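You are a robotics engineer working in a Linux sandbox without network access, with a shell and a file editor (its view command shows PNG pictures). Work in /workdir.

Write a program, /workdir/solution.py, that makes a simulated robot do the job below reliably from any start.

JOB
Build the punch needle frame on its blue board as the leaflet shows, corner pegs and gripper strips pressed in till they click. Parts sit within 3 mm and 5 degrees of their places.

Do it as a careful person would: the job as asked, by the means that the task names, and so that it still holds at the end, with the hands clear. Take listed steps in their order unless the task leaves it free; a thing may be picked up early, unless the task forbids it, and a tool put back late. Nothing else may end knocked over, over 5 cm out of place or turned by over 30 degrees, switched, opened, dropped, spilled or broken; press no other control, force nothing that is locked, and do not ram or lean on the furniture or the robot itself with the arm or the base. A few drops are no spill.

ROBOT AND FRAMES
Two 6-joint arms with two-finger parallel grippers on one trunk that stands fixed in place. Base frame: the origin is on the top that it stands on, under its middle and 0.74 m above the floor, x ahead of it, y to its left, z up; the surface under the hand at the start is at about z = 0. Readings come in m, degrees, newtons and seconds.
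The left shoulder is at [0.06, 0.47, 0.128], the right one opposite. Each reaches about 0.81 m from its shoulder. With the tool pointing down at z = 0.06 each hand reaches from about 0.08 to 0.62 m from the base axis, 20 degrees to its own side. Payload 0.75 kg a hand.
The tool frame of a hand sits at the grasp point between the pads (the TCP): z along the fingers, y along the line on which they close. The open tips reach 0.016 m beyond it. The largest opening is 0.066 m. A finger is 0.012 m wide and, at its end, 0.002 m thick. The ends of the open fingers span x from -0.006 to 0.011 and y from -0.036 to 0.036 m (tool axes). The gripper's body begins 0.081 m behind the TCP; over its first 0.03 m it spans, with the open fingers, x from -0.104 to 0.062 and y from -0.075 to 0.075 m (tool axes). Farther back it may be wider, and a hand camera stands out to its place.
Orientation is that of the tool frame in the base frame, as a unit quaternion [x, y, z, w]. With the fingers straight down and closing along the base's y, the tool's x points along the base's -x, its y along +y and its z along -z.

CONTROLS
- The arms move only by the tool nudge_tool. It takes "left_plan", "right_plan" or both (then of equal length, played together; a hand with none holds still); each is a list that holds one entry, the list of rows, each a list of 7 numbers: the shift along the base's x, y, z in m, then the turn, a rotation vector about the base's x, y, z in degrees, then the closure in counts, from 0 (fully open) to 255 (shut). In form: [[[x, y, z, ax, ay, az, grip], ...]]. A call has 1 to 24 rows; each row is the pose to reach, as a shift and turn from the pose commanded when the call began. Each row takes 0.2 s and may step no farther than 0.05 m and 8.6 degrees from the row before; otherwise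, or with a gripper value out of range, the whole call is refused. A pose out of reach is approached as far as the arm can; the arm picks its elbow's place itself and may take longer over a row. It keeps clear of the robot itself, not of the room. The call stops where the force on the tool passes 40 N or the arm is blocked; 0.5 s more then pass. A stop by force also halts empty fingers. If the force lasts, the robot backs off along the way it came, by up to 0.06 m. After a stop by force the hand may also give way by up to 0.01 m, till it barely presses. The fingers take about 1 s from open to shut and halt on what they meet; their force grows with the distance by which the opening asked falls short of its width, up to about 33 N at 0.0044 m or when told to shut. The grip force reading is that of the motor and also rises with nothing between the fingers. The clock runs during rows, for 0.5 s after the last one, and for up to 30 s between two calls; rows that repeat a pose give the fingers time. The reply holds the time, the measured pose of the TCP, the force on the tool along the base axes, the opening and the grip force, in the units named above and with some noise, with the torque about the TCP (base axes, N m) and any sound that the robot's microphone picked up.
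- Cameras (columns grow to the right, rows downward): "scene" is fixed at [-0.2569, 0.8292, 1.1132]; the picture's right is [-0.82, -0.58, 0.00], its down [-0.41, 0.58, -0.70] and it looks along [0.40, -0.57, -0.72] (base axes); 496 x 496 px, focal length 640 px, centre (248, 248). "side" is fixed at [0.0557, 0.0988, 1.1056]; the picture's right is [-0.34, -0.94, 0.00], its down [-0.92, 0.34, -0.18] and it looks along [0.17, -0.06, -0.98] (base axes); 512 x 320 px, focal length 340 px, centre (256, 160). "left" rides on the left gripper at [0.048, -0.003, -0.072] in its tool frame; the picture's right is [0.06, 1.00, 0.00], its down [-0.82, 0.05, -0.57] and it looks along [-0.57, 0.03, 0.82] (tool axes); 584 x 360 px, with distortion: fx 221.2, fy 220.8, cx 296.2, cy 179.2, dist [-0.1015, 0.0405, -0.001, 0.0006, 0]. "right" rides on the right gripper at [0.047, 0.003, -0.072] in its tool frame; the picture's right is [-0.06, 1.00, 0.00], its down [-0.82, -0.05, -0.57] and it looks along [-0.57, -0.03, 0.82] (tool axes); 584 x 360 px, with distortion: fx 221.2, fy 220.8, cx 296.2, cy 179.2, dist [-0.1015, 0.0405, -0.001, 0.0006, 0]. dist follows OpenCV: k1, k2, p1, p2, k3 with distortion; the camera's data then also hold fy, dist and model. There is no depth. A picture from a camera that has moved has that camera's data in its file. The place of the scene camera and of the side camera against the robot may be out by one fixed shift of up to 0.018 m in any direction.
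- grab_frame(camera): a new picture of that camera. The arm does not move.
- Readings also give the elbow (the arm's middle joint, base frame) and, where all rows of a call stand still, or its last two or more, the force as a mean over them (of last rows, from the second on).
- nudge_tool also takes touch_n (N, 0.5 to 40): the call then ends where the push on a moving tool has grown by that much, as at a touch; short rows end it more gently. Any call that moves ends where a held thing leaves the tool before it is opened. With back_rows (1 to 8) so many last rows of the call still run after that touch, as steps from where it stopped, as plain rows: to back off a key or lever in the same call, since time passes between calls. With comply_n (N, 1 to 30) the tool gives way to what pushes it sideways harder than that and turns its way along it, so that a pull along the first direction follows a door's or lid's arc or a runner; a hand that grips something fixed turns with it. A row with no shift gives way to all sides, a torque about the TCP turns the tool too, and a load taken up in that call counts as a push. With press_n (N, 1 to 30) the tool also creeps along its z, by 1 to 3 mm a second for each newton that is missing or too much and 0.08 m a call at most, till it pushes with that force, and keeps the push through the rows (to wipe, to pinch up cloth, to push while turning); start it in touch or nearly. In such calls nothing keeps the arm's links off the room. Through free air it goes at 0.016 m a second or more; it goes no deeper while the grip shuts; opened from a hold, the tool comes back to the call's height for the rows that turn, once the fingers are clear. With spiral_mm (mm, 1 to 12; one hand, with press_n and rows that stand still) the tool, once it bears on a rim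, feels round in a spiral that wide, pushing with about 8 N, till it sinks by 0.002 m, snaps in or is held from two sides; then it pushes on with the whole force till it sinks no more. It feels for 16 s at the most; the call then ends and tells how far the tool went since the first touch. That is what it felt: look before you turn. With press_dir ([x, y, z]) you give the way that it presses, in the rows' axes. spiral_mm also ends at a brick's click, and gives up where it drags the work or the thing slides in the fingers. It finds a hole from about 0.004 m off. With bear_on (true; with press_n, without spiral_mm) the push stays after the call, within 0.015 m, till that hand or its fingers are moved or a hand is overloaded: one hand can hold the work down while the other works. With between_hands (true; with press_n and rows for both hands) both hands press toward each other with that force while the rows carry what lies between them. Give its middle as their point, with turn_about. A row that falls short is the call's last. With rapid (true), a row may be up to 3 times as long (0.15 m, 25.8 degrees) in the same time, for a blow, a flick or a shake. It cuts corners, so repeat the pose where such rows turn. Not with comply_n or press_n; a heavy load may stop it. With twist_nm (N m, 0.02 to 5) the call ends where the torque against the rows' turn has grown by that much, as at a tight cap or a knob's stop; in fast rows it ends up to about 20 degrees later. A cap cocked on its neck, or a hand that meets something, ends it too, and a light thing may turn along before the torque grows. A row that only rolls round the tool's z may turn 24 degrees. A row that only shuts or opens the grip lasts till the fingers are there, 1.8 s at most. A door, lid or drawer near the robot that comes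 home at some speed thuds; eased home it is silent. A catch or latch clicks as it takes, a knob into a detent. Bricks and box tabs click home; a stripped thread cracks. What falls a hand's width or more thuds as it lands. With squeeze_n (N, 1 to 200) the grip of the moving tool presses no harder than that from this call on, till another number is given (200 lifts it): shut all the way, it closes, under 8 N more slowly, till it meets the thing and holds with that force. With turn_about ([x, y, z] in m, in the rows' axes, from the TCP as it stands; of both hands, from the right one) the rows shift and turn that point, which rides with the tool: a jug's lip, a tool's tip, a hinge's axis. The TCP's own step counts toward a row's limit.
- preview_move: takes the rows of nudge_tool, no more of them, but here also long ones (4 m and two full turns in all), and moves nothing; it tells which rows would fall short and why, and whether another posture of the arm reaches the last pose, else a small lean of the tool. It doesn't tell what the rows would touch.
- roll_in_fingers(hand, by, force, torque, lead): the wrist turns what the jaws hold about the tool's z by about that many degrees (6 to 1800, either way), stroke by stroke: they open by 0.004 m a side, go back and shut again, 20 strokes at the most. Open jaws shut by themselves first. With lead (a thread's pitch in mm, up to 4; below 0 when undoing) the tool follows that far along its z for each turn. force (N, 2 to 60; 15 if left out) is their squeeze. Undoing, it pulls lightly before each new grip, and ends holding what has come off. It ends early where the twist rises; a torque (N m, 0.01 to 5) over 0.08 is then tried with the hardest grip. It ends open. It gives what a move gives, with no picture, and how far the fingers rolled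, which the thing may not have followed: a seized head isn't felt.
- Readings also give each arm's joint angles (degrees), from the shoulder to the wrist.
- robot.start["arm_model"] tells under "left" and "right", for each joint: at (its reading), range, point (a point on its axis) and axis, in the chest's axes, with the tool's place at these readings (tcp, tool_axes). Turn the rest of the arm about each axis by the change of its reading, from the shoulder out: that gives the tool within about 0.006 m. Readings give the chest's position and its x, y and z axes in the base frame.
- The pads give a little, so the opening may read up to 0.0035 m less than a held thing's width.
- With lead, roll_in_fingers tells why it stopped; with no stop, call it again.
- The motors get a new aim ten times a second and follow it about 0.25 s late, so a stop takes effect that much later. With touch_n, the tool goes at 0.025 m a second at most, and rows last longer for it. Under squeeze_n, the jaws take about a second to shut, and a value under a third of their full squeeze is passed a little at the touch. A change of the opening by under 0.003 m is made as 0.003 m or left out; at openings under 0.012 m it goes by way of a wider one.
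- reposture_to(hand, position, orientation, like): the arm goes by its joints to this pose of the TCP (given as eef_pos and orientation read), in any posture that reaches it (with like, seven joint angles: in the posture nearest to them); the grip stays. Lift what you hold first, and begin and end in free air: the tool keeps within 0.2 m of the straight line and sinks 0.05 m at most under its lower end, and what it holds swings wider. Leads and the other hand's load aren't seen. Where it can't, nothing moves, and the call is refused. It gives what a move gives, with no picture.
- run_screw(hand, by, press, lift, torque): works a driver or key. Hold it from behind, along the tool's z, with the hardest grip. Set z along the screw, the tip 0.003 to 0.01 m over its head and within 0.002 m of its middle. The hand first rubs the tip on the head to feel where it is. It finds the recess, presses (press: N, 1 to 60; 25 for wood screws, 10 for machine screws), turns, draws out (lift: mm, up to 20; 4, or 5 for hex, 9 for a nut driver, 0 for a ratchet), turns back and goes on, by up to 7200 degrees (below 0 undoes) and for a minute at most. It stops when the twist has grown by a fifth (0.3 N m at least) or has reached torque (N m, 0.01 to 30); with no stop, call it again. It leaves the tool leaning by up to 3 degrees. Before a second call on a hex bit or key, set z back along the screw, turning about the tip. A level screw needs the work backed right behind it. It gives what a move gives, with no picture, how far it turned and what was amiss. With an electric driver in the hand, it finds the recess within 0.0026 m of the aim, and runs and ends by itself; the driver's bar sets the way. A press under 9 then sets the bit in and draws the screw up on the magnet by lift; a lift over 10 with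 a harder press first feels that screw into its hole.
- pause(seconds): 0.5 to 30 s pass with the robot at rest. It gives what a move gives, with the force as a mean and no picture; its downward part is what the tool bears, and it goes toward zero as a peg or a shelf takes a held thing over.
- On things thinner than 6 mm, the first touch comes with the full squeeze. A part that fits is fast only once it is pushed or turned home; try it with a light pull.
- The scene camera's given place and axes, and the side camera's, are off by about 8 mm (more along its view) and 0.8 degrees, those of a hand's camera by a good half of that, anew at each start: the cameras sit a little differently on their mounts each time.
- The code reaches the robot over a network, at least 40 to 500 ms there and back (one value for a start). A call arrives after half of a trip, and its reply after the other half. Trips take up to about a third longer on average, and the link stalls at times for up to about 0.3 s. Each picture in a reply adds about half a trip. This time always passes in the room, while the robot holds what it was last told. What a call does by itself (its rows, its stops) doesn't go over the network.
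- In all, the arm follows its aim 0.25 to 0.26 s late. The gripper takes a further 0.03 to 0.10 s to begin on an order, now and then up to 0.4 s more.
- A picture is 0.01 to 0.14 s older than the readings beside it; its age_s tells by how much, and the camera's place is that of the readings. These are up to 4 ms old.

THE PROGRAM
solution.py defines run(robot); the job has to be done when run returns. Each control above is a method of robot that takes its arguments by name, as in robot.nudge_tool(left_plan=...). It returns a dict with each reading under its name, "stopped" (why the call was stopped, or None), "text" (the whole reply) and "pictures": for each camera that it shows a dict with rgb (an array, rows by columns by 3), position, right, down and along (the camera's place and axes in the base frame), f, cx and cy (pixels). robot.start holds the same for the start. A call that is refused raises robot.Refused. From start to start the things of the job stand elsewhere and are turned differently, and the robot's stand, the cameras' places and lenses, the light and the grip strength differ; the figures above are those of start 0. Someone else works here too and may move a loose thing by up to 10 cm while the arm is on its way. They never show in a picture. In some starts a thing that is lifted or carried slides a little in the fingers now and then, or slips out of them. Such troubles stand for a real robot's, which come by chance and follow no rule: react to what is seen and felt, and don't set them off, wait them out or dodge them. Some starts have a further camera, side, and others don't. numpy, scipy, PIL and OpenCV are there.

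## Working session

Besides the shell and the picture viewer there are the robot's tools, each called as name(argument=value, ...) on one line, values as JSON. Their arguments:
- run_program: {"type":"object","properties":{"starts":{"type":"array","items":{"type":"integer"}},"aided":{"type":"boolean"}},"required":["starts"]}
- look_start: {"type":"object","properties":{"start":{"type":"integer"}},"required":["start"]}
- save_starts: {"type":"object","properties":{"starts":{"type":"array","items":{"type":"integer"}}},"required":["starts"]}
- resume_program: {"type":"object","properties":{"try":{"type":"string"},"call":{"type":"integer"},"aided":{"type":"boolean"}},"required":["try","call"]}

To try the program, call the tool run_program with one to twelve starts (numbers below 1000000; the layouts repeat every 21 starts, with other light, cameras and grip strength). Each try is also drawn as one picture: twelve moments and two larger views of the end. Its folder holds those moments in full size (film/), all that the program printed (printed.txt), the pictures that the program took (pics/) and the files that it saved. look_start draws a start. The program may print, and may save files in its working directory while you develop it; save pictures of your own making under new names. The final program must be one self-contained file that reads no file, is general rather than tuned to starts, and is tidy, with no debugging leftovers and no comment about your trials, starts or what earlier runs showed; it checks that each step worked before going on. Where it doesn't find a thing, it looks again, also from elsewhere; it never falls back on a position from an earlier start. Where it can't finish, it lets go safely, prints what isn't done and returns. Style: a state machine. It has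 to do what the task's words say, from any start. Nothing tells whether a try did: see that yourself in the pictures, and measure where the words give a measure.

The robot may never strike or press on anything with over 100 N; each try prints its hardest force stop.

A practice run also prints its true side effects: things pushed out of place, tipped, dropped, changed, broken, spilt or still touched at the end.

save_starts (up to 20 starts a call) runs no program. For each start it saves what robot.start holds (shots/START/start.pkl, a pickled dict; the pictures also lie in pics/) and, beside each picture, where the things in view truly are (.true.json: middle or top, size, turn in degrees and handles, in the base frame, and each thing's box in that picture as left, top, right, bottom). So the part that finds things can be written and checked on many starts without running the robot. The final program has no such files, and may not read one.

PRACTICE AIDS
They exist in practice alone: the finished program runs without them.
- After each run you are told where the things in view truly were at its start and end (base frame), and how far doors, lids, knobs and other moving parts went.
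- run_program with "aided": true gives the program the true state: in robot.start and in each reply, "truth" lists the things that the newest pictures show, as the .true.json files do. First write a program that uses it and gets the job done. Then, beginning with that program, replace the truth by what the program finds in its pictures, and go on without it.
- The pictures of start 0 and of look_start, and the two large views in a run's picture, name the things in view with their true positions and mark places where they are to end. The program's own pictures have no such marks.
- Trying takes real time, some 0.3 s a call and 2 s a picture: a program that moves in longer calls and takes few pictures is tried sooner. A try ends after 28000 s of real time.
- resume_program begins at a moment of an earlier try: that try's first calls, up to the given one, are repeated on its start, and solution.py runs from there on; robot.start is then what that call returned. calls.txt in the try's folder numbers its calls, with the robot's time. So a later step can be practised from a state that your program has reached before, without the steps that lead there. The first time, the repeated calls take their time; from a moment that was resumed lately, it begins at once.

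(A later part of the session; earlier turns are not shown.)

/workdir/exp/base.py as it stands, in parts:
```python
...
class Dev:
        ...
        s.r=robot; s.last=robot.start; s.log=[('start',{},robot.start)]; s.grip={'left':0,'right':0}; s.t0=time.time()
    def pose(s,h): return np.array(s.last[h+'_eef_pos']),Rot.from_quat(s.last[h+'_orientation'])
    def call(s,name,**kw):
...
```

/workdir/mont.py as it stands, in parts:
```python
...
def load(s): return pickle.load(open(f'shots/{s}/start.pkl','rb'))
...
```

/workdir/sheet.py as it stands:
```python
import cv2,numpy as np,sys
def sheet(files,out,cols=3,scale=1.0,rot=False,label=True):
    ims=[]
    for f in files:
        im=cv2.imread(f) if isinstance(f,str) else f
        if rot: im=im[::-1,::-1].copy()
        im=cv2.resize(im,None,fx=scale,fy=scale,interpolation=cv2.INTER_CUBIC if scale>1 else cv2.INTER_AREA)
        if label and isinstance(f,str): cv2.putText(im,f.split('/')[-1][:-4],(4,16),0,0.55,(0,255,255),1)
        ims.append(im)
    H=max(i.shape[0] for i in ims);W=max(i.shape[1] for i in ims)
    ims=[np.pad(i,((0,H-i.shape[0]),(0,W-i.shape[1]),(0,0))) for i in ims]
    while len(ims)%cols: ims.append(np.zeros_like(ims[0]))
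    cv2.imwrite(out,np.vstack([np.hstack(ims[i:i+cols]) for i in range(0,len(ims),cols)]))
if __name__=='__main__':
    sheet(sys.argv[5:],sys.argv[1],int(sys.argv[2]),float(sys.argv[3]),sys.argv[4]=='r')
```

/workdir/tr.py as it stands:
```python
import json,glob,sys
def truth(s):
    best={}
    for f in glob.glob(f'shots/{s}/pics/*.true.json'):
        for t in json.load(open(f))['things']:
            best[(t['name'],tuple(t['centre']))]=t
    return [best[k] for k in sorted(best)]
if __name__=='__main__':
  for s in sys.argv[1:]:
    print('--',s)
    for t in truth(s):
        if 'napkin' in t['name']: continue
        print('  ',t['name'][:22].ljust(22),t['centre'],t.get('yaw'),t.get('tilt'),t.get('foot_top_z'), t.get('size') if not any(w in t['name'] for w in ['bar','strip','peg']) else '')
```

View /workdir/v/a.png

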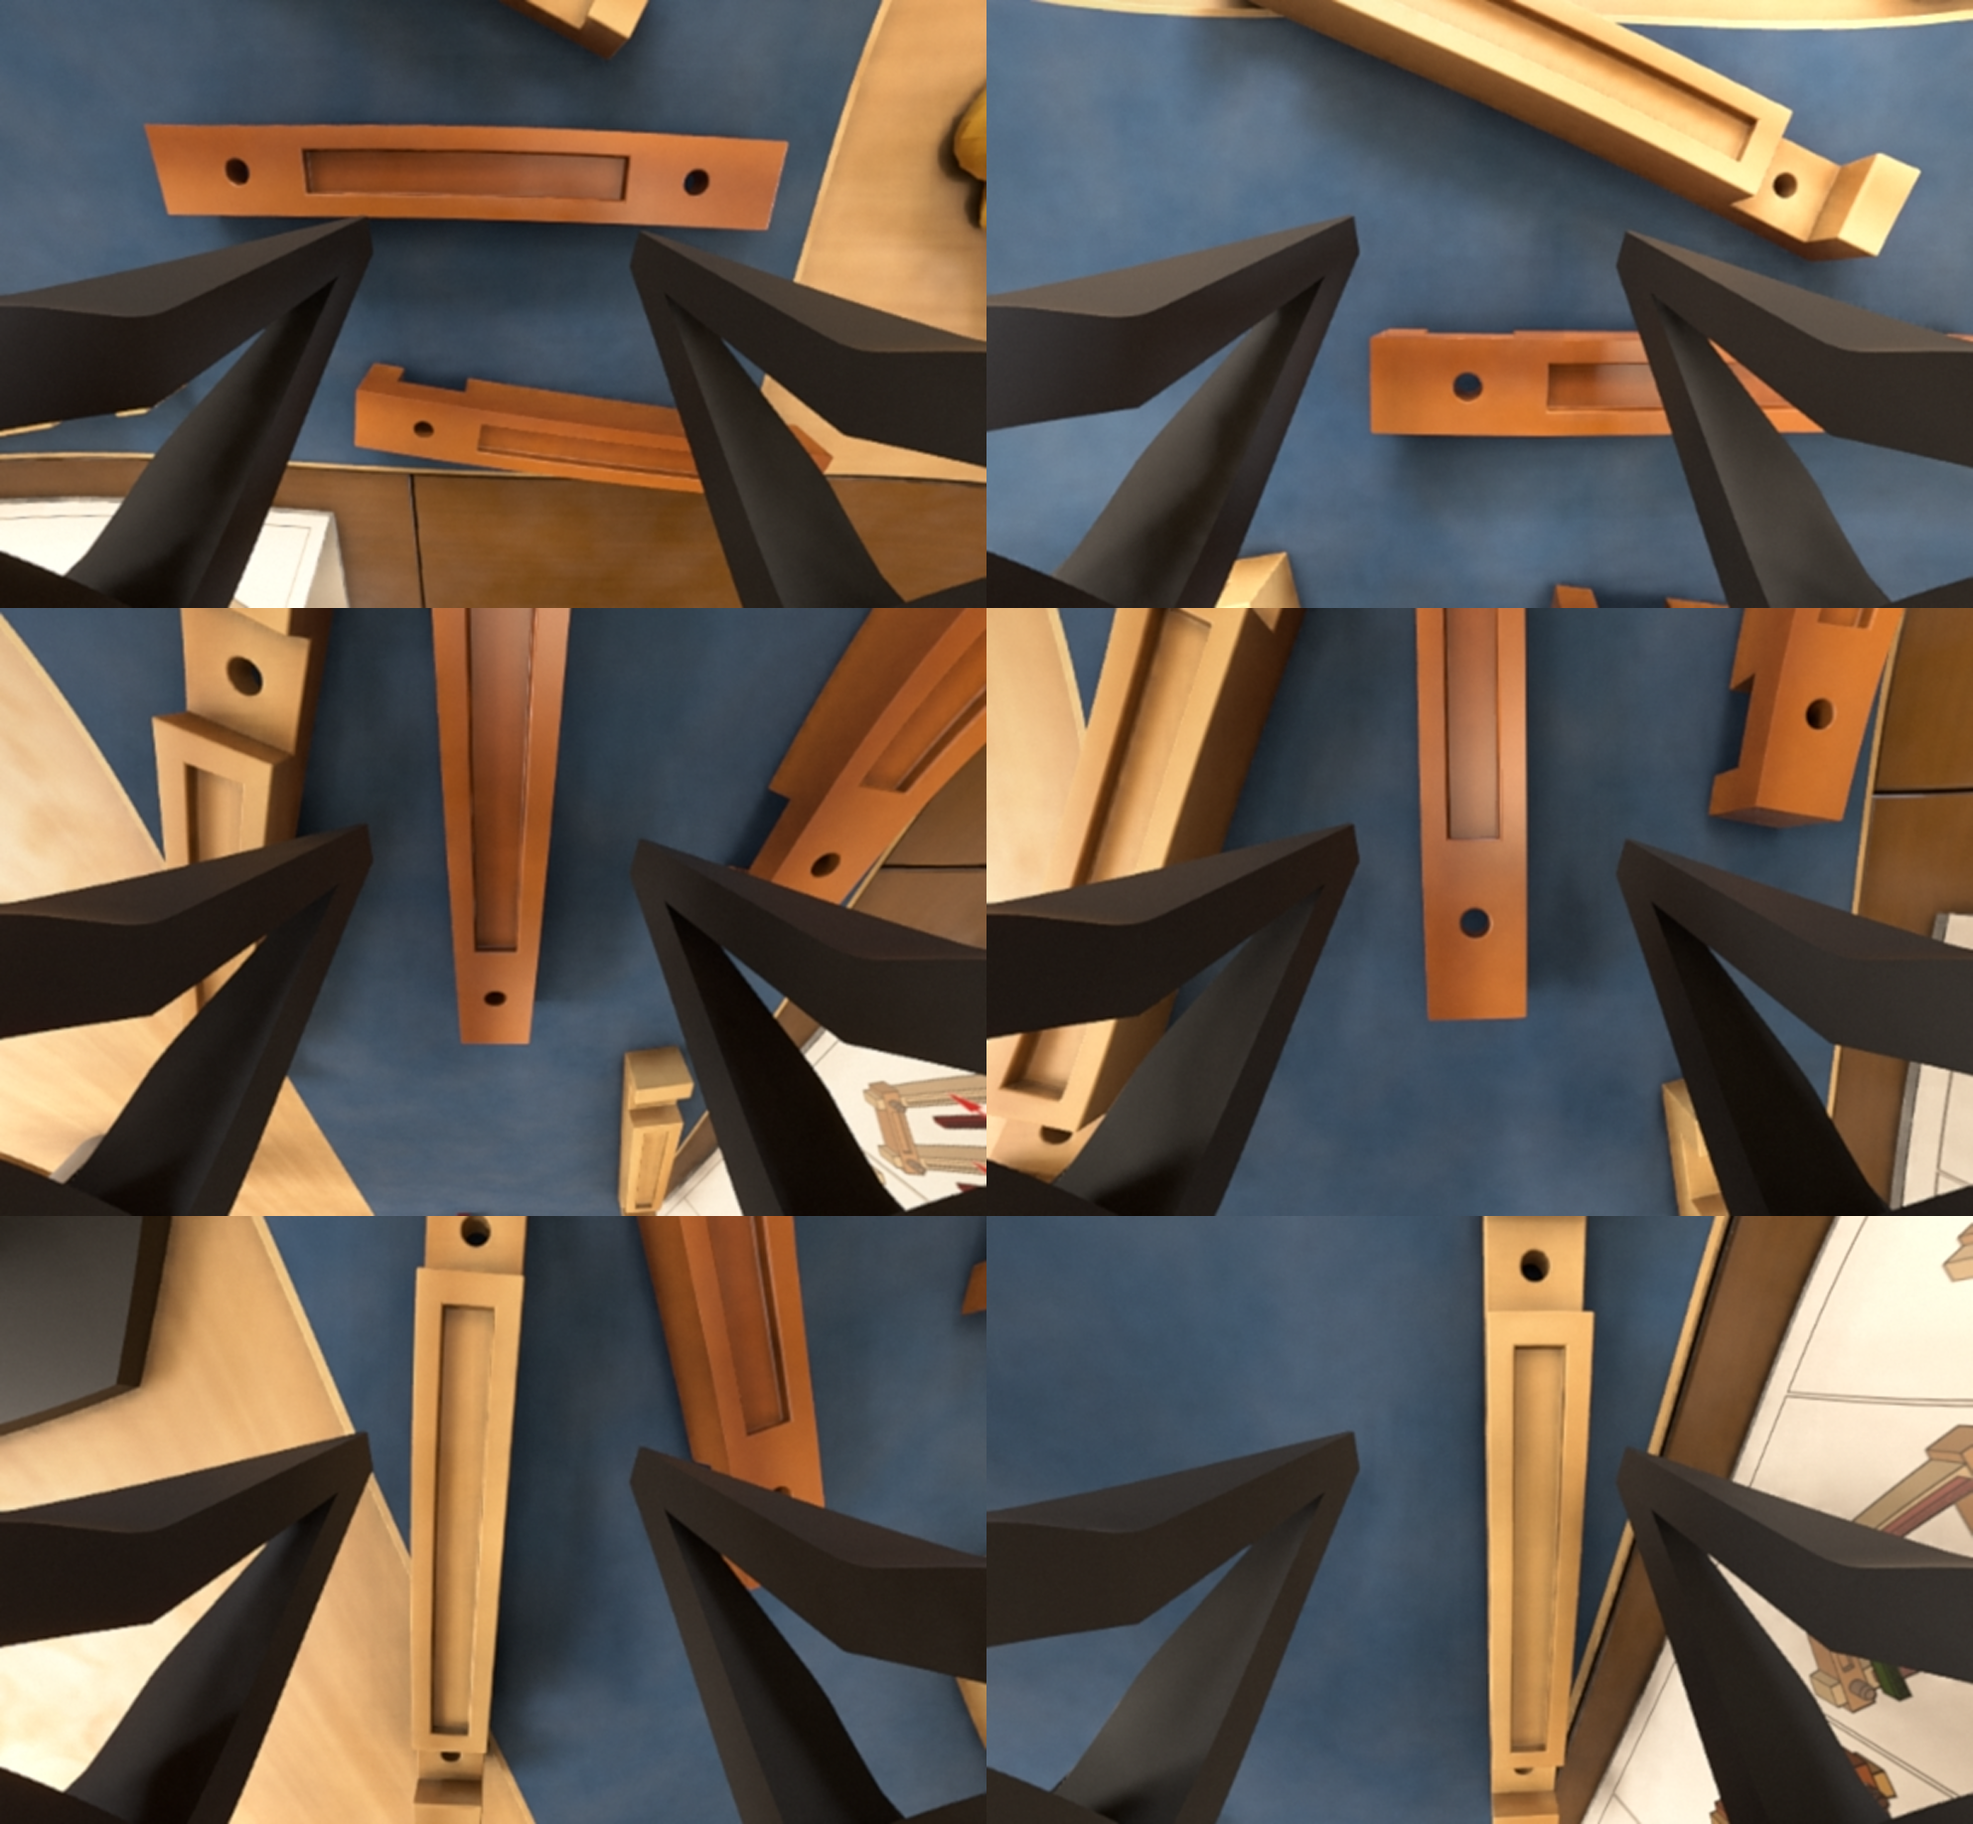

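```bash
cd /workdir/runs/005_start0; python3 - <<'E'
import pickle,numpy as np,sys
sys.path.insert(0,'/workdir')
from sheet import sheet
L=pickle.load(open('log.pkl','rb'))
ims={i:p for i,(n,kw,r) in enumerate(L) if n=='grab_frame' for k,p in r['pictures'].items()}
sheet([ims[j]['rgb'][:,:,::-1] for j in [57,65,69,81,73,97]],'/workdir/v/a.png',2,1.7,False)
for n,kw,r in L[103:152]:
    print(np.array(kw['left_plan'][0][0][:3])*1000,r['left_eef_pos'],r['left_joint angles'],r['left_ft_force'],r['t'])
E
```

```text
[1. 0. 0.] [0.2995, 0.1035, 0.1001] [56.4, 19.1, 0.0, 88.8, 1.0, 72.8, -33.7] [-4.0, 5.6, -1.2] 120.5
[1. 0. 0.] [0.2997, 0.1033, 0.1002] [56.4, 19.1, 0.0, 88.7, 1.0, 72.8, -33.7] [-2.9, 4.1, -0.4] 121.5
[1. 0. 0.] [0.2998, 0.1031, 0.1002] [56.4, 19.2, 0.0, 88.7, 1.0, 72.8, -33.8] [-2.1, 3.6, -0.4] 122.6
[1. 0. 0.] [0.3009, 0.1028, 0.0995] [56.3, 19.4, 0.0, 88.5, 1.0, 72.7, -33.9] [-3.4, 3.9, -0.5] 123.6
[1. 0. 0.] [0.3018, 0.1015, 0.1001] [56.3, 19.5, 0.0, 88.2, 1.0, 72.8, -33.9] [-4.1, 5.9, -1.0] 124.6
[1. 0. 0.] [0.3028, 0.1015, 0.0997] [56.2, 19.7, 0.0, 88.0, 1.0, 72.8, -34.0] [-3.9, 5.9, -1.5] 125.7
[1. 0. 0.] [0.3039, 0.1015, 0.0992] [56.1, 19.8, 0.0, 87.9, 1.0, 72.8, -34.1] [-3.8, 5.4, -1.5] 126.7
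[1. 0. 0.] [0.3052, 0.1012, 0.0998] [55.9, 19.8, 0.0, 87.7, 1.0, 72.8, -34.2] [-3.8, 5.4, -1.3] 127.7
[-1.  0.  0.] [0.3053, 0.1011, 0.0998] [55.9, 19.9, 0.0, 87.7, 1.0, 72.8, -34.2] [-1.5, 3.6, 0.1] 128.7
[-1.  0.  0.] [0.3053, 0.1011, 0.0998] [55.9, 19.9, 0.0, 87.7, 1.0, 72.8, -34.2] [-0.9, 2.0, 0.2] 129.8
[-1.  0.  0.] [0.3053, 0.1011, 0.0997] [55.9, 19.9, 0.0, 87.7, 1.0, 72.8, -34.2] [0.5, -0.6, 1.4] 130.8
[-1.  0.  0.] [0.3044, 0.1013, 0.0993] [56.0, 19.9, 0.0, 87.7, 1.0, 72.8, -34.2] [1.6, -0.5, 0.8] 131.8
[-1.  0.  0.] [0.3037, 0.1013, 0.0986] [56.1, 19.9, 0.0, 87.9, 1.0, 72.8, -34.1] [1.8, -2.6, 1.3] 132.9
[-1.  0.  0.] [0.3027, 0.1012, 0.0985] [56.2, 19.9, 0.0, 87.9, 1.0, 72.8, -34.1] [1.8, -1.7, 1.5] 134.0
[-1.  0.  0.] [0.3014, 0.1009, 0.0978] [56.4, 19.9, 0.0, 88.1, 1.0, 72.8, -33.9] [1.6, -1.4, 1.9] 135.0
[-1.  0.  0.] [0.3008, 0.1008, 0.0974] [56.5, 19.9, 0.0, 88.1, 1.0, 72.7, -33.8] [2.8, -3.7, 1.6] 136.1
[-1.  0.  0.] [0.2991, 0.1015, 0.0955] [56.6, 19.9, 0.0, 88.5, 1.0, 72.6, -33.7] [1.9, -3.9, 1.2] 137.1
[-1.  0.  0.] [0.298, 0.1018, 0.095] [56.7, 19.9, 0.0, 88.7, 1.0, 72.5, -33.6] [3.3, -3.0, 1.6] 138.1
[-1.  0.  0.] [0.2973, 0.1012, 0.0946] [56.8, 19.9, 0.0, 88.7, 1.0, 72.5, -33.5] [1.0, -1.8, -0.6] 139.2
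[-1.  0.  0.] [0.2954, 0.1013, 0.0936] [57.0, 19.8, 0.0, 89.0, 1.0, 72.5, -33.3] [2.9, -4.3, 1.4] 140.2
[1. 0. 0.] [0.2953, 0.1014, 0.0935] [57.0, 19.8, 0.0, 89.0, 1.0, 72.5, -33.3] [2.4, -3.7, 0.8] 141.2
[1. 0. 0.] [0.2953, 0.1014, 0.0935] [57.0, 19.8, 0.0, 89.0, 1.0, 72.5, -33.3] [-0.7, -1.4, -1.3] 142.2
[1. 0. 0.] [0.2954, 0.1014, 0.0936] [57.0, 19.8, 0.0, 89.0, 1.0, 72.5, -33.3] [0.8, -1.6, -0.2] 143.2
[1. 0. 0.] [0.2961, 0.1016, 0.0937] [56.9, 19.8, 0.0, 89.0, 1.0, 72.5, -33.3] [-1.2, 0.7, -1.7] 144.2
[0. 1. 0.] [0.2969, 0.1021, 0.0939] [56.8, 19.8, 0.0, 89.0, 1.0, 72.5, -33.4] [0.1, -0.8, -0.6] 145.3
[0. 1. 0.] [0.297, 0.1021, 0.0939] [56.8, 19.8, 0.0, 89.0, 1.0, 72.4, -33.4] [1.1, -0.9, -1.0] 146.3
[0. 1. 0.] [0.2975, 0.1024, 0.094] [56.7, 19.8, 0.0, 89.0, 1.0, 72.4, -33.5] [1.2, -3.3, 1.1] 147.4
[0. 1. 0.] [0.2975, 0.1039, 0.0931] [56.6, 19.8, 0.0, 89.2, 1.0, 72.4, -33.6] [2.4, -4.9, 1.0] 148.4
[0. 1. 0.] [0.2978, 0.1051, 0.0919] [56.5, 19.8, 0.0, 89.4, 1.0, 72.4, -33.7] [2.7, -5.7, 0.3] 149.4
[0. 1. 0.] [0.2973, 0.1061, 0.0905] [56.5, 19.7, 0.0, 89.7, 1.0, 72.3, -33.8] [3.7, -6.3, 0.5] 150.4
[0. 1. 0.] [0.2978, 0.1072, 0.0904] [56.3, 19.7, 0.0, 89.8, 1.0, 72.2, -33.9] [3.5, -5.6, 0.1] 151.5
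[0. 1. 0.] [0.297, 0.1083, 0.0885] [56.3, 19.7, 0.0, 90.2, 1.0, 72.0, -33.9] [4.2, -6.2, 1.1] 152.5
[ 0. -1.  0.] [0.297, 0.1084, 0.0885] [56.3, 19.7, 0.0, 90.3, 1.0, 72.0, -33.9] [2.8, -4.9, -1.1] 153.5
[ 0. -1.  0.] [0.2971, 0.1084, 0.0887] [56.3, 19.6, 0.0, 90.3, 1.0, 72.0, -33.9] [1.1, -2.4, -1.4] 154.5
[ 0. -1.  0.] [0.2971, 0.1082, 0.089] [56.3, 19.6, 0.0, 90.3, 1.0, 72.0, -33.9] [-0.4, 1.5, -2.7] 155.6
[ 0. -1.  0.] [0.2981, 0.1067, 0.0908] [56.3, 19.6, 0.0, 89.9, 1.0, 72.0, -33.9] [-0.9, 2.6, -2.4] 156.6
[ 0. -1.  0.] [0.2981, 0.1065, 0.0911] [56.3, 19.6, 0.0, 89.9, 1.0, 72.0, -33.9] [-1.0, 2.0, -2.9] 157.6
[ 0. -1.  0.] [0.2984, 0.1054, 0.0925] [56.4, 19.6, 0.0, 89.6, 1.0, 72.1, -33.9] [-1.9, 3.1, -1.7] 158.7
[ 0. -1.  0.] [0.2986, 0.1041, 0.094] [56.5, 19.6, 0.0, 89.3, 1.0, 72.2, -33.8] [-2.3, 3.5, -2.4] 159.7
[ 0. -1.  0.] [0.2987, 0.1038, 0.0942] [56.5, 19.6, 0.0, 89.3, 1.0, 72.2, -33.8] [-2.2, 3.3, -2.5] 160.7
[ 0. -1.  0.] [0.2981, 0.1028, 0.095] [56.6, 19.6, 0.0, 89.1, 1.0, 72.3, -33.7] [-1.8, 3.4, -2.1] 161.7
[ 0. -1.  0.] [0.299, 0.1016, 0.0969] [56.6, 19.6, 0.0, 88.7, 1.0, 72.4, -33.7] [-2.0, 5.3, -1.6] 162.8
[ 0. -1.  0.] [0.2989, 0.1004, 0.0974] [56.7, 19.6, 0.0, 88.5, 1.0, 72.4, -33.6] [-2.9, 5.4, -1.4] 163.8
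[ 0. -1.  0.] [0.2985, 0.0994, 0.0985] [56.8, 19.6, 0.0, 88.4, 1.0, 72.5, -33.5] [-3.7, 5.7, -2.6] 164.9
[0. 1. 0.] [0.2986, 0.0992, 0.0986] [56.8, 19.6, 0.0, 88.3, 1.0, 72.5, -33.5] [-2.2, 4.9, -0.8] 165.9
[0. 1. 0.] [0.2986, 0.0992, 0.0987] [56.8, 19.6, 0.0, 88.3, 1.0, 72.5, -33.5] [-0.9, 2.0, 0.0] 166.9
[0. 1. 0.] [0.2986, 0.0992, 0.0986] [56.8, 19.6, 0.0, 88.3, 0.9, 72.5, -33.5] [1.0, -0.3, 0.6] 167.9
[0. 1. 0.] [0.2985, 0.0996, 0.0982] [56.8, 19.6, 0.0, 88.4, 0.9, 72.5, -33.5] [2.0, -3.3, 1.5] 169.0
[0. 0. 1.] [0.2984, 0.0999, 0.0975] [56.8, 19.6, 0.0, 88.4, 0.9, 72.5, -33.5] [1.4, -2.6, 1.1] 170.0
```

View /workdir/v/a.png

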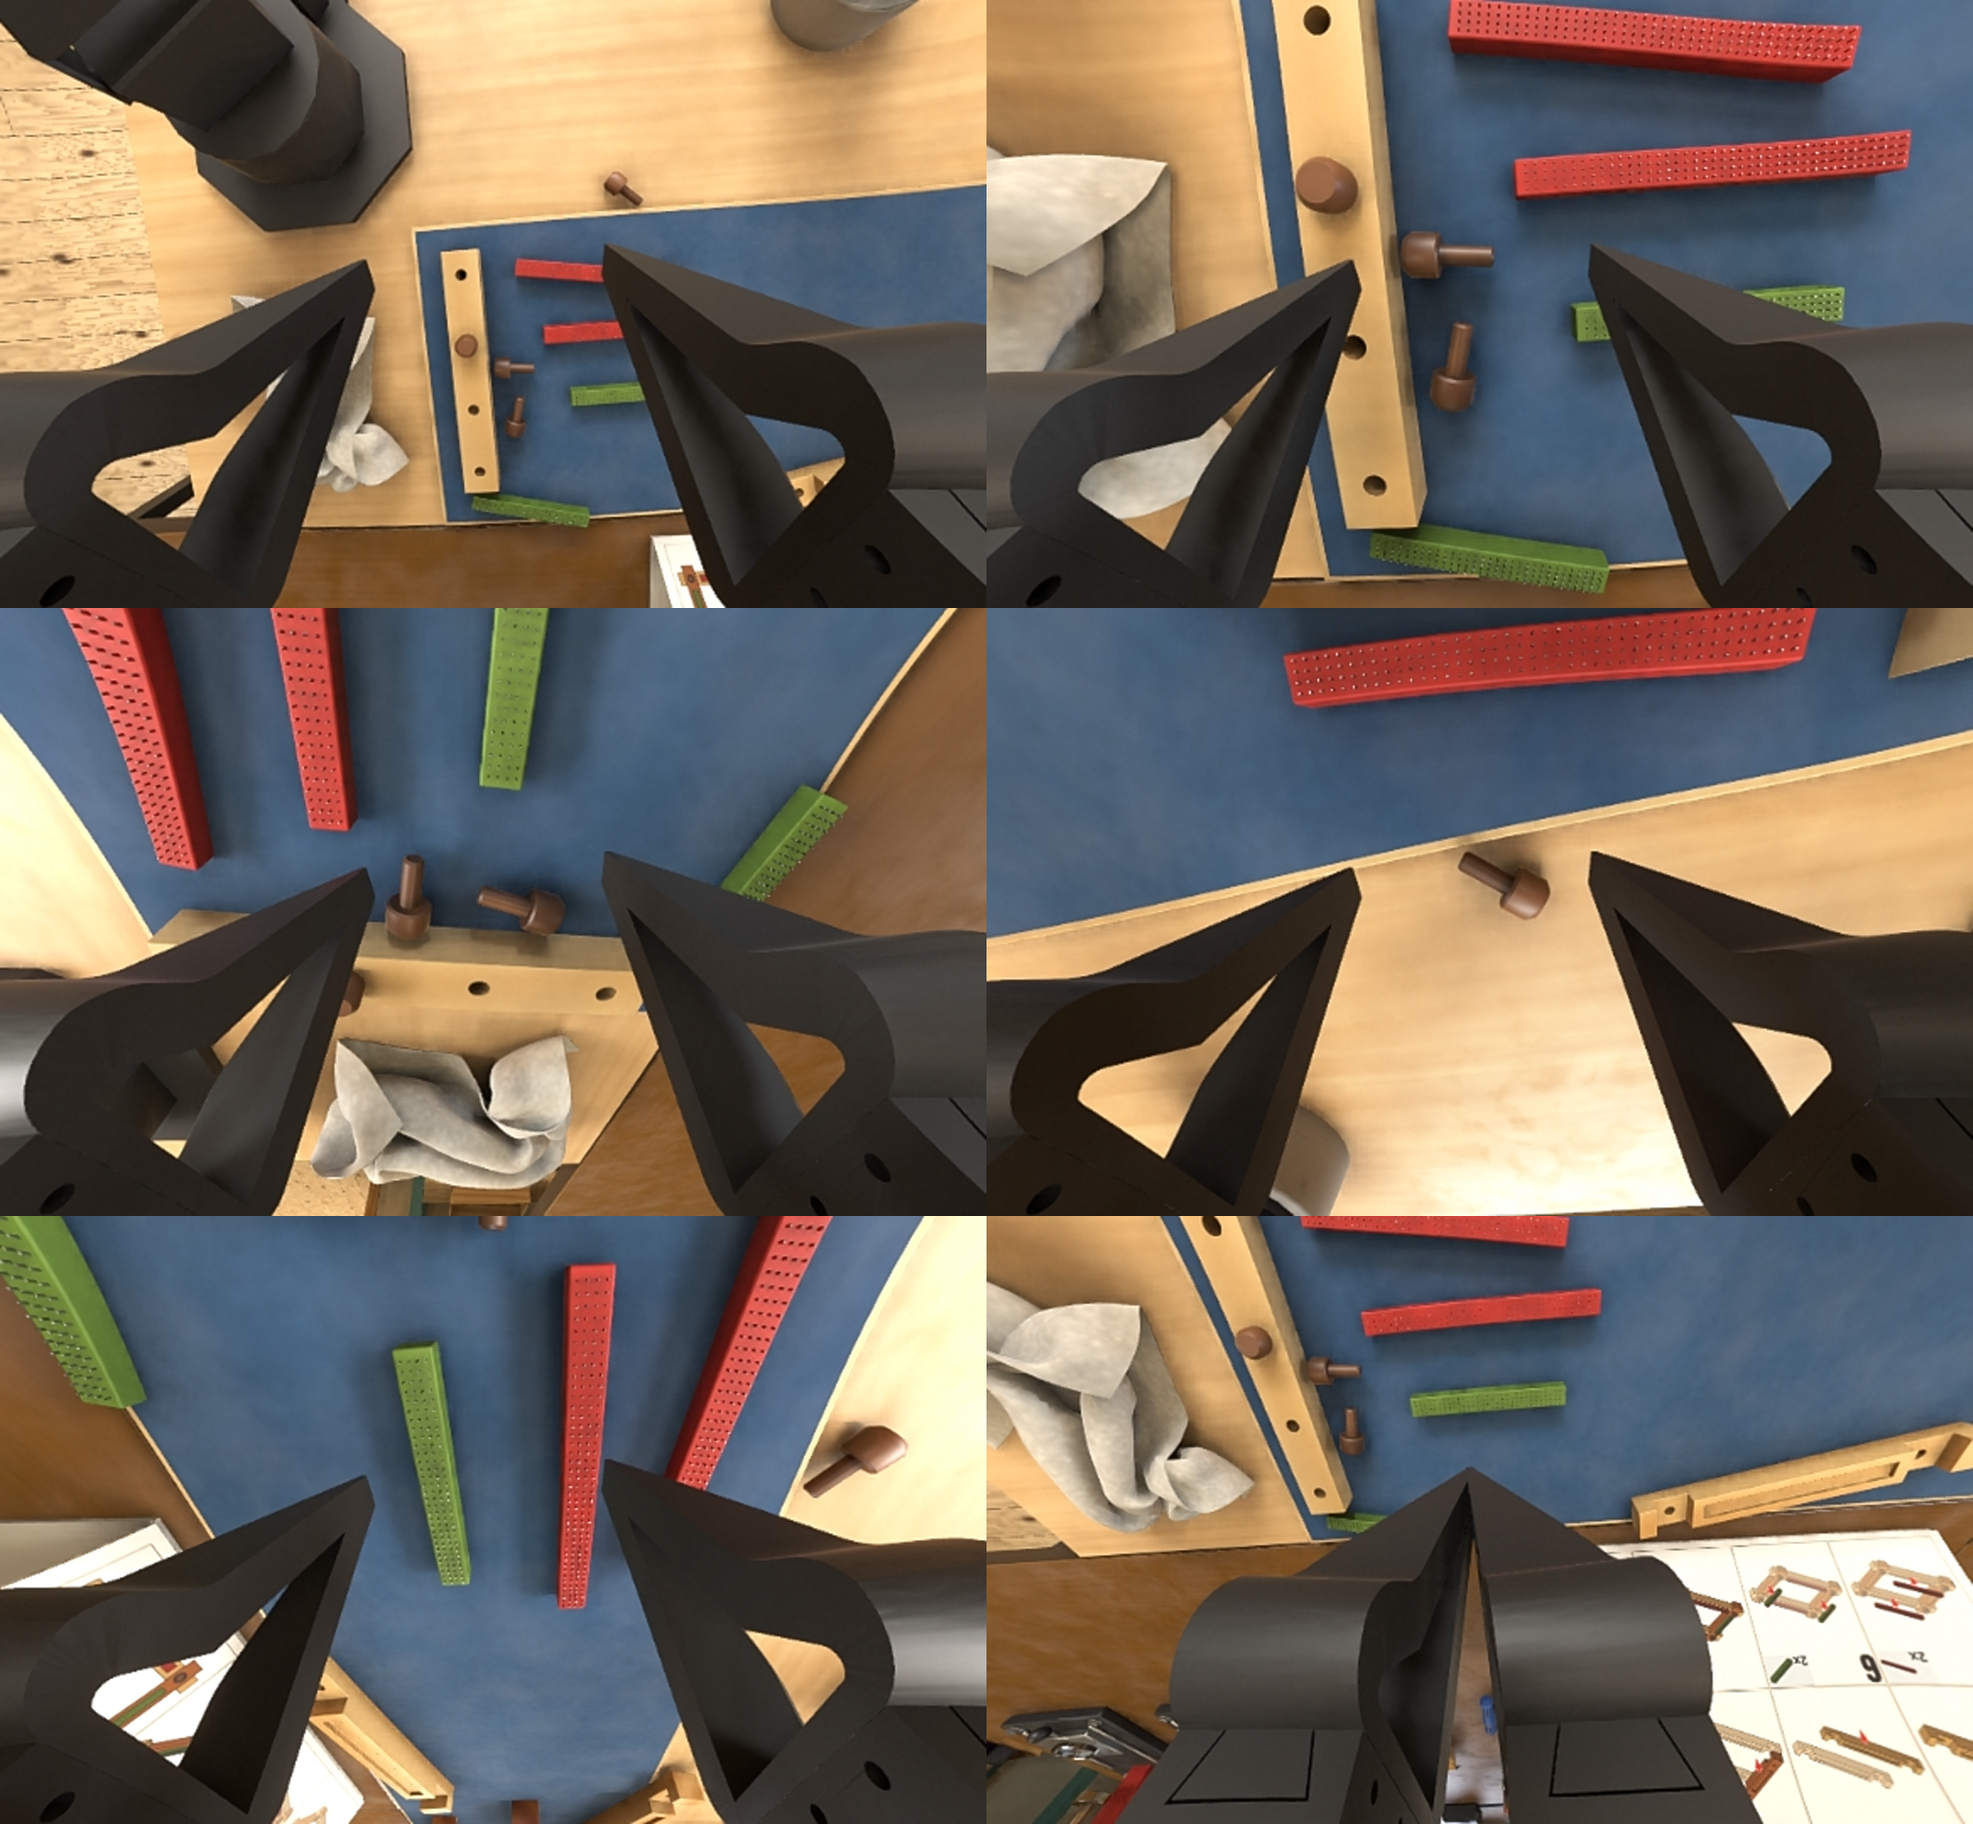

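```bash
cd /workdir; mkdir -p cal; cat > cal/geo.py <<'E'
import numpy as np, cv2, pickle
from scipy.spatial.transform import Rotation as Rot
def rotv(v): return cv2.Rodrigues(np.asarray(v,float).reshape(3,1))[0]
def logr(R): return Rot.from_matrix(R).as_rotvec()
def pose(R=np.eye(3),p=(0,0,0)):
    T=np.eye(4);T[:3,:3]=R;T[:3,3]=p;return T
def inv(T): return pose(T[:3,:3].T,-T[:3,:3].T@T[:3,3])
def app(T,X): return X@T[:3,:3].T+T[:3,3]
def bump(T,d): return pose(rotv(d[3:])@T[:3,:3],T[:3,3]+d[:3])
def diff(A,B): return np.r_[A[:3,3]-B[:3,3],logr(A[:3,:3]@B[:3,:3].T)]
def campose(p):
    R=np.array([p['right'],p['down'],p['along']]).T
    u,_,v=np.linalg.svd(R); return pose(u@v,p['position'])
def proj(p,X):
    z=np.maximum(X[...,2],1e-4);x=X[...,0]/z;y=X[...,1]/z
    k1,k2,p1,p2,k3=p.get('dist',np.zeros(5)); r2=np.minimum(x*x+y*y,4);s=1+r2*(k1+r2*(k2+r2*k3))
    xd=x*s+2*p1*x*y+p2*(r2+2*x*x);yd=y*s+p1*(r2+2*y*y)+2*p2*x*y
    return np.stack([p['f']*xd+p['cx'],p.get('fy',p['f'])*yd+p['cy']],-1)
G=dict(nc_l=.1,nc_s=.08,nw_l=.031,nw_s=.031,nd_l=.012,nd_s=.012,gl_l=.152,gl_s=.112,gw_l=.016,gw_s=.016,gd=.005,hr=.0045,hc_l=.1,hc_s=.08,W=.03,H=.024,Ll=.26,Ls=.22,
       sw=.014,sh=.012,sl_l=.15,sl_s=.11,bx=.143,by=.428,rl=.11,rw=.015,ry=-.385,rh=.031,rhr=.0045,rp=.058,rx=-.013)
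def seg(out,a,b,n1,n2,tag,step=.005,cnt=None):
    a=np.array(a,float);b=np.array(b,float);L=np.linalg.norm(b-a);n=cnt or max(1,int(round(L/step+.13)))
    for t in (np.arange(n)+.5)/n: out.append((a+(b-a)*t,(b-a)/L,n1,n2,tag))
def ring(out,c,r,tag,n=12):
    for a in np.arange(n)*2*np.pi/n:
        d=np.array([np.cos(a),np.sin(a),0]); out.append((np.array(c)+r*d,np.array([-d[1],d[0],0]),(0,0,1),-d,tag))
def extrude(out,P,w,tag):
    n=len(P);N=[]
    for i in range(n):
        d=np.subtract(P[(i+1)%n],P[i]);d=d/np.linalg.norm(d);N.append((d[1],0,-d[0]))
    for i in range(n):
        a,b=P[i],P[(i+1)%n]
        for s in (1,-1): seg(out,(a[0],s*w/2,a[1]),(b[0],s*w/2,b[1]),N[i],(0,s,0),tag)
        seg(out,(a[0],-w/2,a[1]),(a[0],w/2,a[1]),N[i],N[i-1],tag)
def model(kind,g):
    o=[];B=[]
    if kind in('L','S'):
        k='_l' if kind=='L' else '_s';L=g['Ll' if kind=='L' else 'Ls']/2;W=g['W'];h=g['H']/2;a=g['nc'+k]-g['nw'+k]/2;b=a+g['nw'+k];nd=g['nd'+k]
        if kind=='L':
            m=h-nd;P=[(-L,-h),(L,-h),(L,h),(b,h),(b,m),(a,m),(a,h),(-a,h),(-a,m),(-b,m),(-b,h),(-L,h)]
        else:
            m=nd-h;P=[(-L,-h),(-b,-h),(-b,m),(-a,m),(-a,-h),(a,-h),(a,m),(b,m),(b,-h),(L,-h),(L,h),(-L,h)]
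        extrude(o,P,W,'body');x=g['gl'+k]/2;y=g['gw'+k]/2;f=h-g['gd']
        for s in(1,-1):
            seg(o,(-x,s*y,h),(x,s*y,h),(0,0,1),(0,-s,0),'groove');seg(o,(s*x,-y,h),(s*x,y,h),(0,0,1),(-s,0,0),'groove')
            seg(o,(-x,s*y,f),(x,s*y,f),(0,0,1),(0,-s,0),'floor');seg(o,(s*x,-y,f),(s*x,y,f),(0,0,1),(-s,0,0),'floor')
            ring(o,(s*g['hc'+k],0,m if kind=='L' else h),g['hr'],'hole')
        w=W/2
        B=[(-a,-w,-h,a,w,f),(-a,y,f,a,w,h),(-a,-w,f,a,-y,h),(x,-w,f,a,w,h),(-a,-w,f,-x,w,h),(b,-w,-h,L,w,h),(-L,-w,-h,-b,w,h)]
        z=(-h,m) if kind=='L' else (m,h)
        B+=[(a,-w,z[0],b,w,z[1]),(-b,-w,z[0],-a,w,z[1])]
    elif kind in('R','Gr'):
        L=g['sl_l' if kind=='R' else 'sl_s']/2;t=-.007+g['sh']
        extrude(o,[(-L,-.007),(L,-.007),(L,t),(-L,t)],g['sw'],'body');B=[(-L,-g['sw']/2,-.007,L,g['sw']/2,t)]
    elif kind=='B':
        x,y=g['bx'],g['by']
        for s in(1,-1):
            seg(o,(-x,s*y,.008),(x,s*y,.008),(0,0,1),(0,0,1),'felt',cnt=30);seg(o,(s*x,-y,.008),(s*x,y,.008),(0,0,1),(0,0,1),'felt',cnt=90)
        r=[];extrude(r,[(-g['rl'],.008),(g['rl'],.008),(g['rl'],g['rh']),(-g['rl'],g['rh'])],2*g['rw'],'body')
        for i in range(4): ring(r,((i-1.5)*g['rp'],0,g['rh']),g['rhr'],'hole')
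        o+=[(a+[g['rx'],g['ry'],0],*b) for a,*b in r]
        B=[(g['rx']-g['rl'],g['ry']-g['rw'],.008,g['rx']+g['rl'],g['ry']+g['rw'],g['rh'])]
    return dict(X=np.array([a[0] for a in o]),D=np.array([a[1] for a in o]),N1=np.array([a[2] for a in o],float),N2=np.array([a[3] for a in o],float),tag=np.array([a[4] for a in o]),B=np.array(B))
def hidden(X,C,T,B):
    Ti=inv(T);x=app(Ti,X);d=app(Ti,C)-x;d[np.abs(d)<1e-9]=1e-9
    a=(B[None,:,:3]+2e-4-x[:,None])/d[:,None];b=(B[None,:,3:]-2e-4-x[:,None])/d[:,None]
    lo=np.minimum(a,b).max(2);hi=np.maximum(a,b).min(2)
    return ((hi>np.maximum(lo,0))&(lo<1)).any(1)
E
cat > cal/show.py <<'E'
import sys;sys.path+=['/workdir','/workdir/cal']
from geo import *
from tr import truth
from sheet import sheet
KIND={'long frame bar':'L','short frame bar':'S','long gripper strip':'R','short gripper strip':'Gr','frame kit board':'B'}
def world(s):
    W=[]
    for t in truth(s):
        k=KIND.get(t['name'])
        if k=='B': W.append([k,pose(p=(t['centre'][0],t['centre'][1],0))])
        elif k: W.append([k,pose(rotv([0,0,np.radians(t['yaw'])]),t['centre'])])
    return W
def pics(run):
    L=pickle.load(open(f'/workdir/runs/{run}/log.pkl','rb'));out=[];last=None
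    for i,(n,kw,r) in enumerate(L):
        if 'left_eef_pos' in r:last=r
        if n=='grab_frame':
            for k,p in r['pictures'].items():
                if k in('left','right'): out.append(dict(p,hand=k,i=i,read=last))
    return L,out
def draw(p,C,W,M,sc=2):
    im=cv2.resize(p['rgb'][:,:,::-1],None,fx=sc,fy=sc,interpolation=cv2.INTER_CUBIC)
    for k,T in W:
        X=app(T,M[k]['X']);v=np.ones(len(X),bool)
        for k2,T2 in W: v&=~hidden(X,C[:3,3],T2,M[k2]['B'])
        Xc=app(inv(C),X);v&=Xc[:,2]>.01
        for u in proj(p,Xc[v]):
            if abs(u).max()<2000: cv2.circle(im,(int(u[0]*sc),int(u[1]*sc)),1,(0,255,0),-1)
    return im
if __name__=='__main__':
    L,P=pics('005_start0');W=world(0);M={k:model(k,G) for k in KIND.values()}
    sheet([draw(P[j],campose(P[j]),W,M,1.5) for j in (0,5,10,24,28,33)],'/workdir/v/a.png',2)
E
python3 cal/show.py
```

```text
(no output)
```

View /workdir/v/a.png

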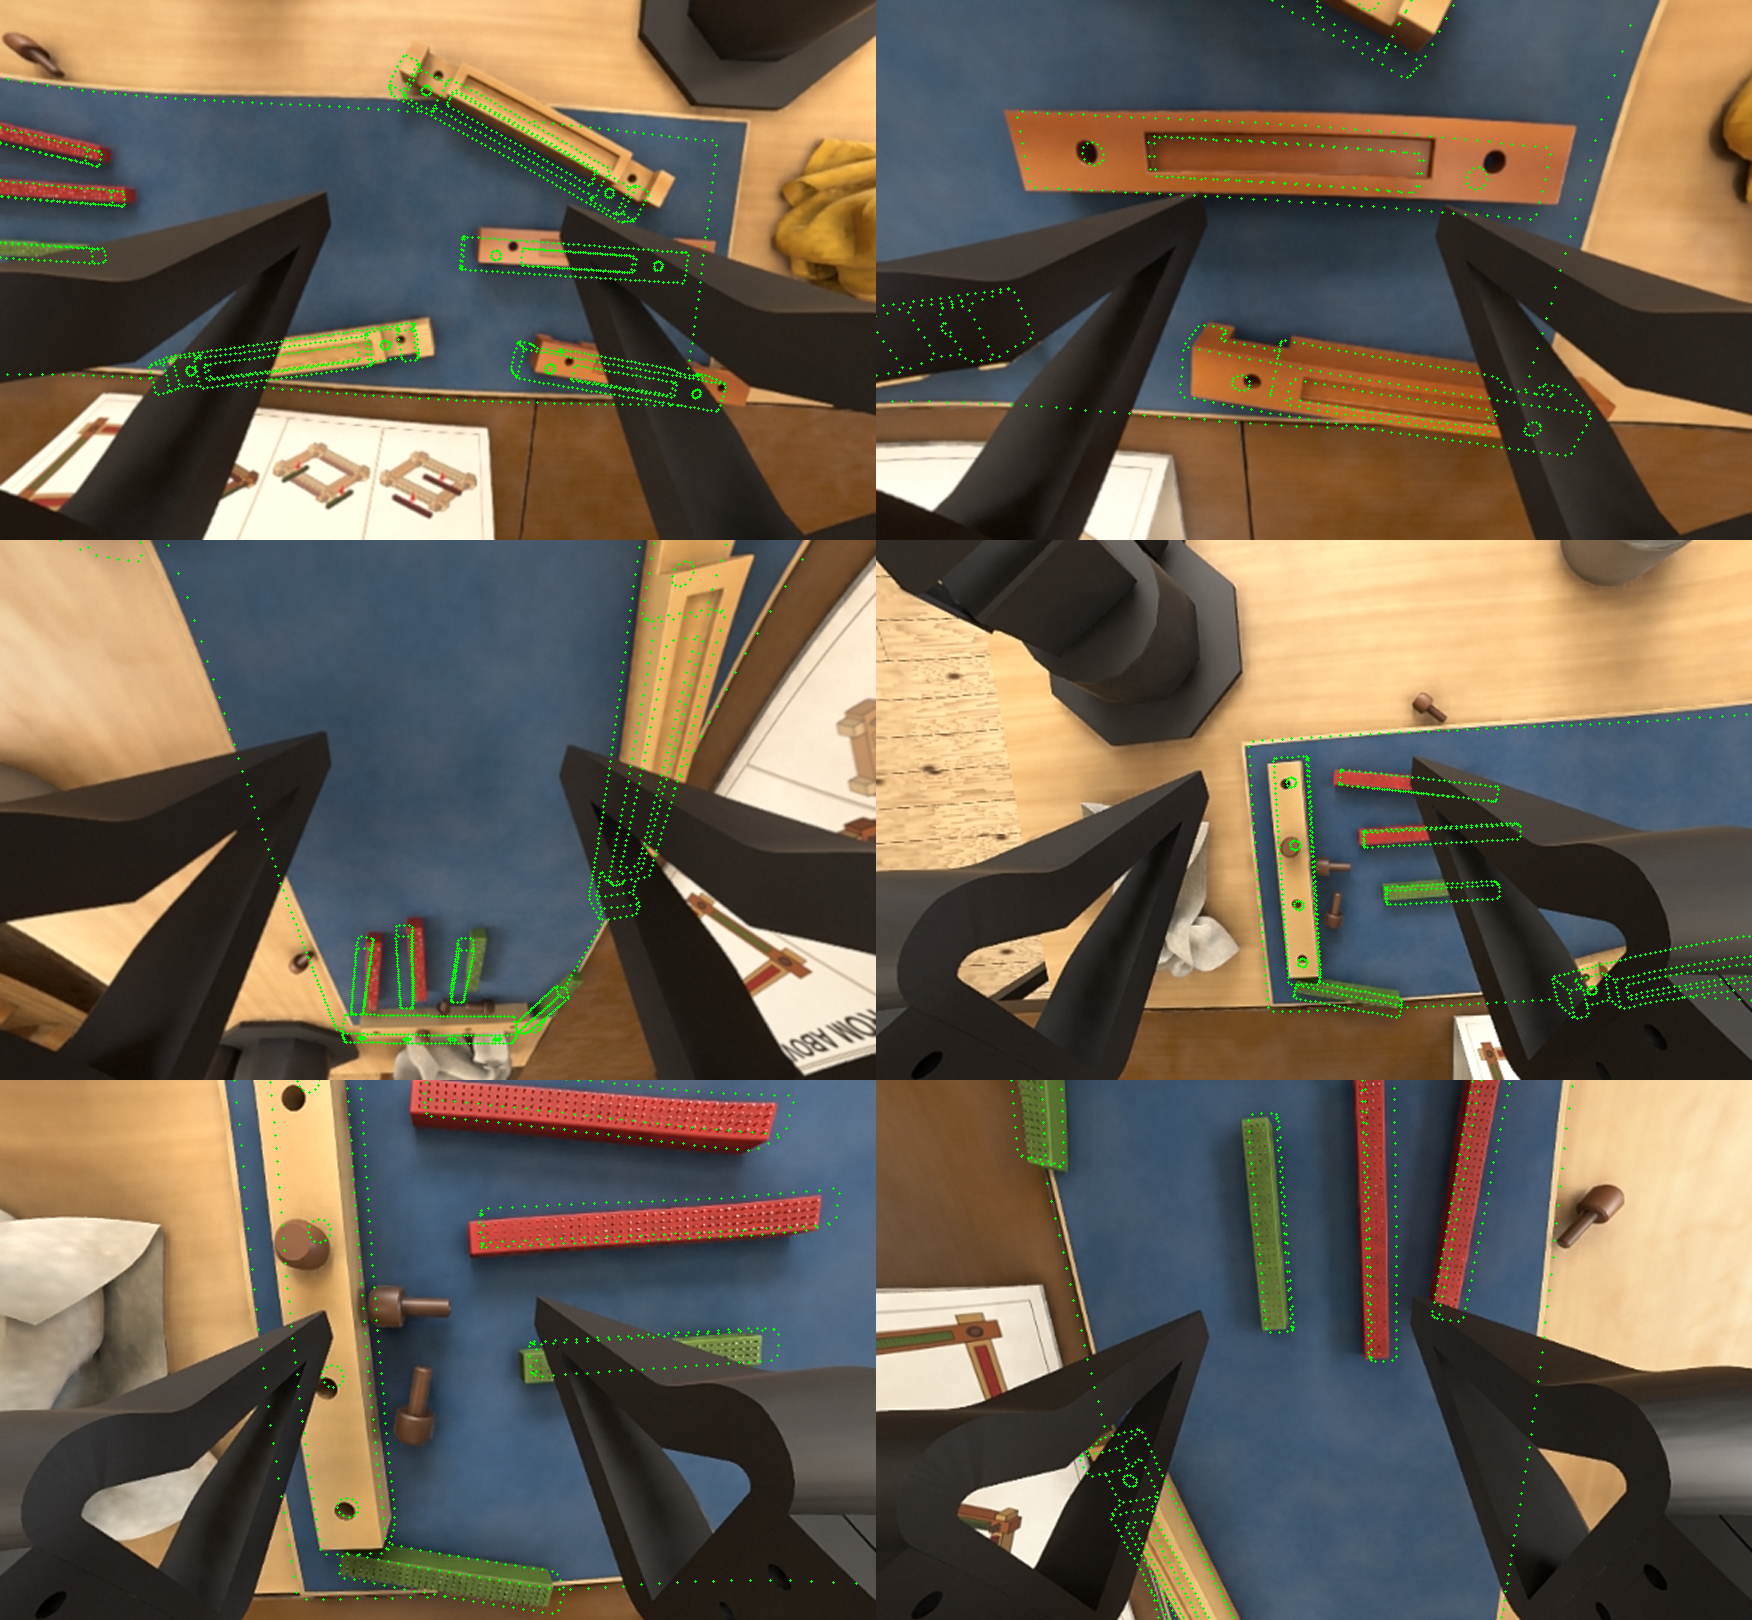

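```bash
cd /workdir; cat > cal/f1.py <<'E'
from show import *
L,P=pics('005_start0');D={p['i']:p for p in P}
ims=[]
for i in (85,91,94,97,37,46):
    p=D[i];h=p['hand'];print(i,p['read'][h+'_grip_width'])
    im=(255*(p['rgb'][:,:,::-1]/255.)**.5).astype(np.uint8)
    im=cv2.resize(im[100:],None,fx=1.7,fy=1.7,interpolation=cv2.INTER_CUBIC)
    for x in range(0,584,50): cv2.line(im,(int(x*1.7),0),(int(x*1.7),500),(0,255,255),1) ; cv2.putText(im,str(x),(int(x*1.7)+2,12),0,.4,(0,255,255))
    for y in range(100,360,50): cv2.line(im,(0,int((y-100)*1.7)),(1000,int((y-100)*1.7)),(0,255,255),1); cv2.putText(im,str(y),(2,int((y-100)*1.7)+24),0,.4,(0,255,255))
    ims.append(im)
sheet(ims,'/workdir/v/a.png',2)
for h in('left','right'):
    A=[]
    for p in P:
        if p['hand']==h:
            r=p['read'];T=pose(Rot.from_quat(r[h+'_orientation']).as_matrix(),r[h+'_eef_pos']);A.append(inv(T)@campose(p))
    A=np.array(A);print(h,A.mean(0).round(5),A.std(0).round(5))
E
cd cal; python3 f1.py
```

```text
85 0.0659
91 0.0349
94 0.0189
97 0.0
37 0.0659
46 0.0189
left [[ 6.0560e-02 -8.1685e-01 -5.7366e-01  4.7060e-02]
 [ 9.9816e-01  4.9760e-02  3.4500e-02 -2.5800e-03]
 [ 3.6000e-04 -5.7470e-01  8.1836e-01 -7.1170e-02]
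 [ 0.0000e+00  0.0000e+00  0.0000e+00  1.0000e+00]] [[8.6e-04 5.3e-04 7.4e-04 5.7e-04]
 [5.0e-05 7.8e-04 9.4e-04 4.9e-04]
 [8.7e-04 7.4e-04 5.2e-04 2.3e-04]
 [0.0e+00 0.0e+00 0.0e+00 0.0e+00]]
right [[-5.9320e-02 -8.1692e-01 -5.7370e-01  4.7170e-02]
 [ 9.9824e-01 -4.8440e-02 -3.4240e-02  3.1700e-03]
 [ 1.8000e-04 -5.7472e-01  8.1835e-01 -7.1440e-02]
 [ 0.0000e+00  0.0000e+00  0.0000e+00  1.0000e+00]] [[8.70e-04 6.00e-04 8.40e-04 3.60e-04]
 [5.00e-05 1.06e-03 7.20e-04 5.70e-04]
 [9.70e-04 8.20e-04 5.70e-04 2.10e-04]
 [0.00e+00 0.00e+00 0.00e+00 0.00e+00]]
```

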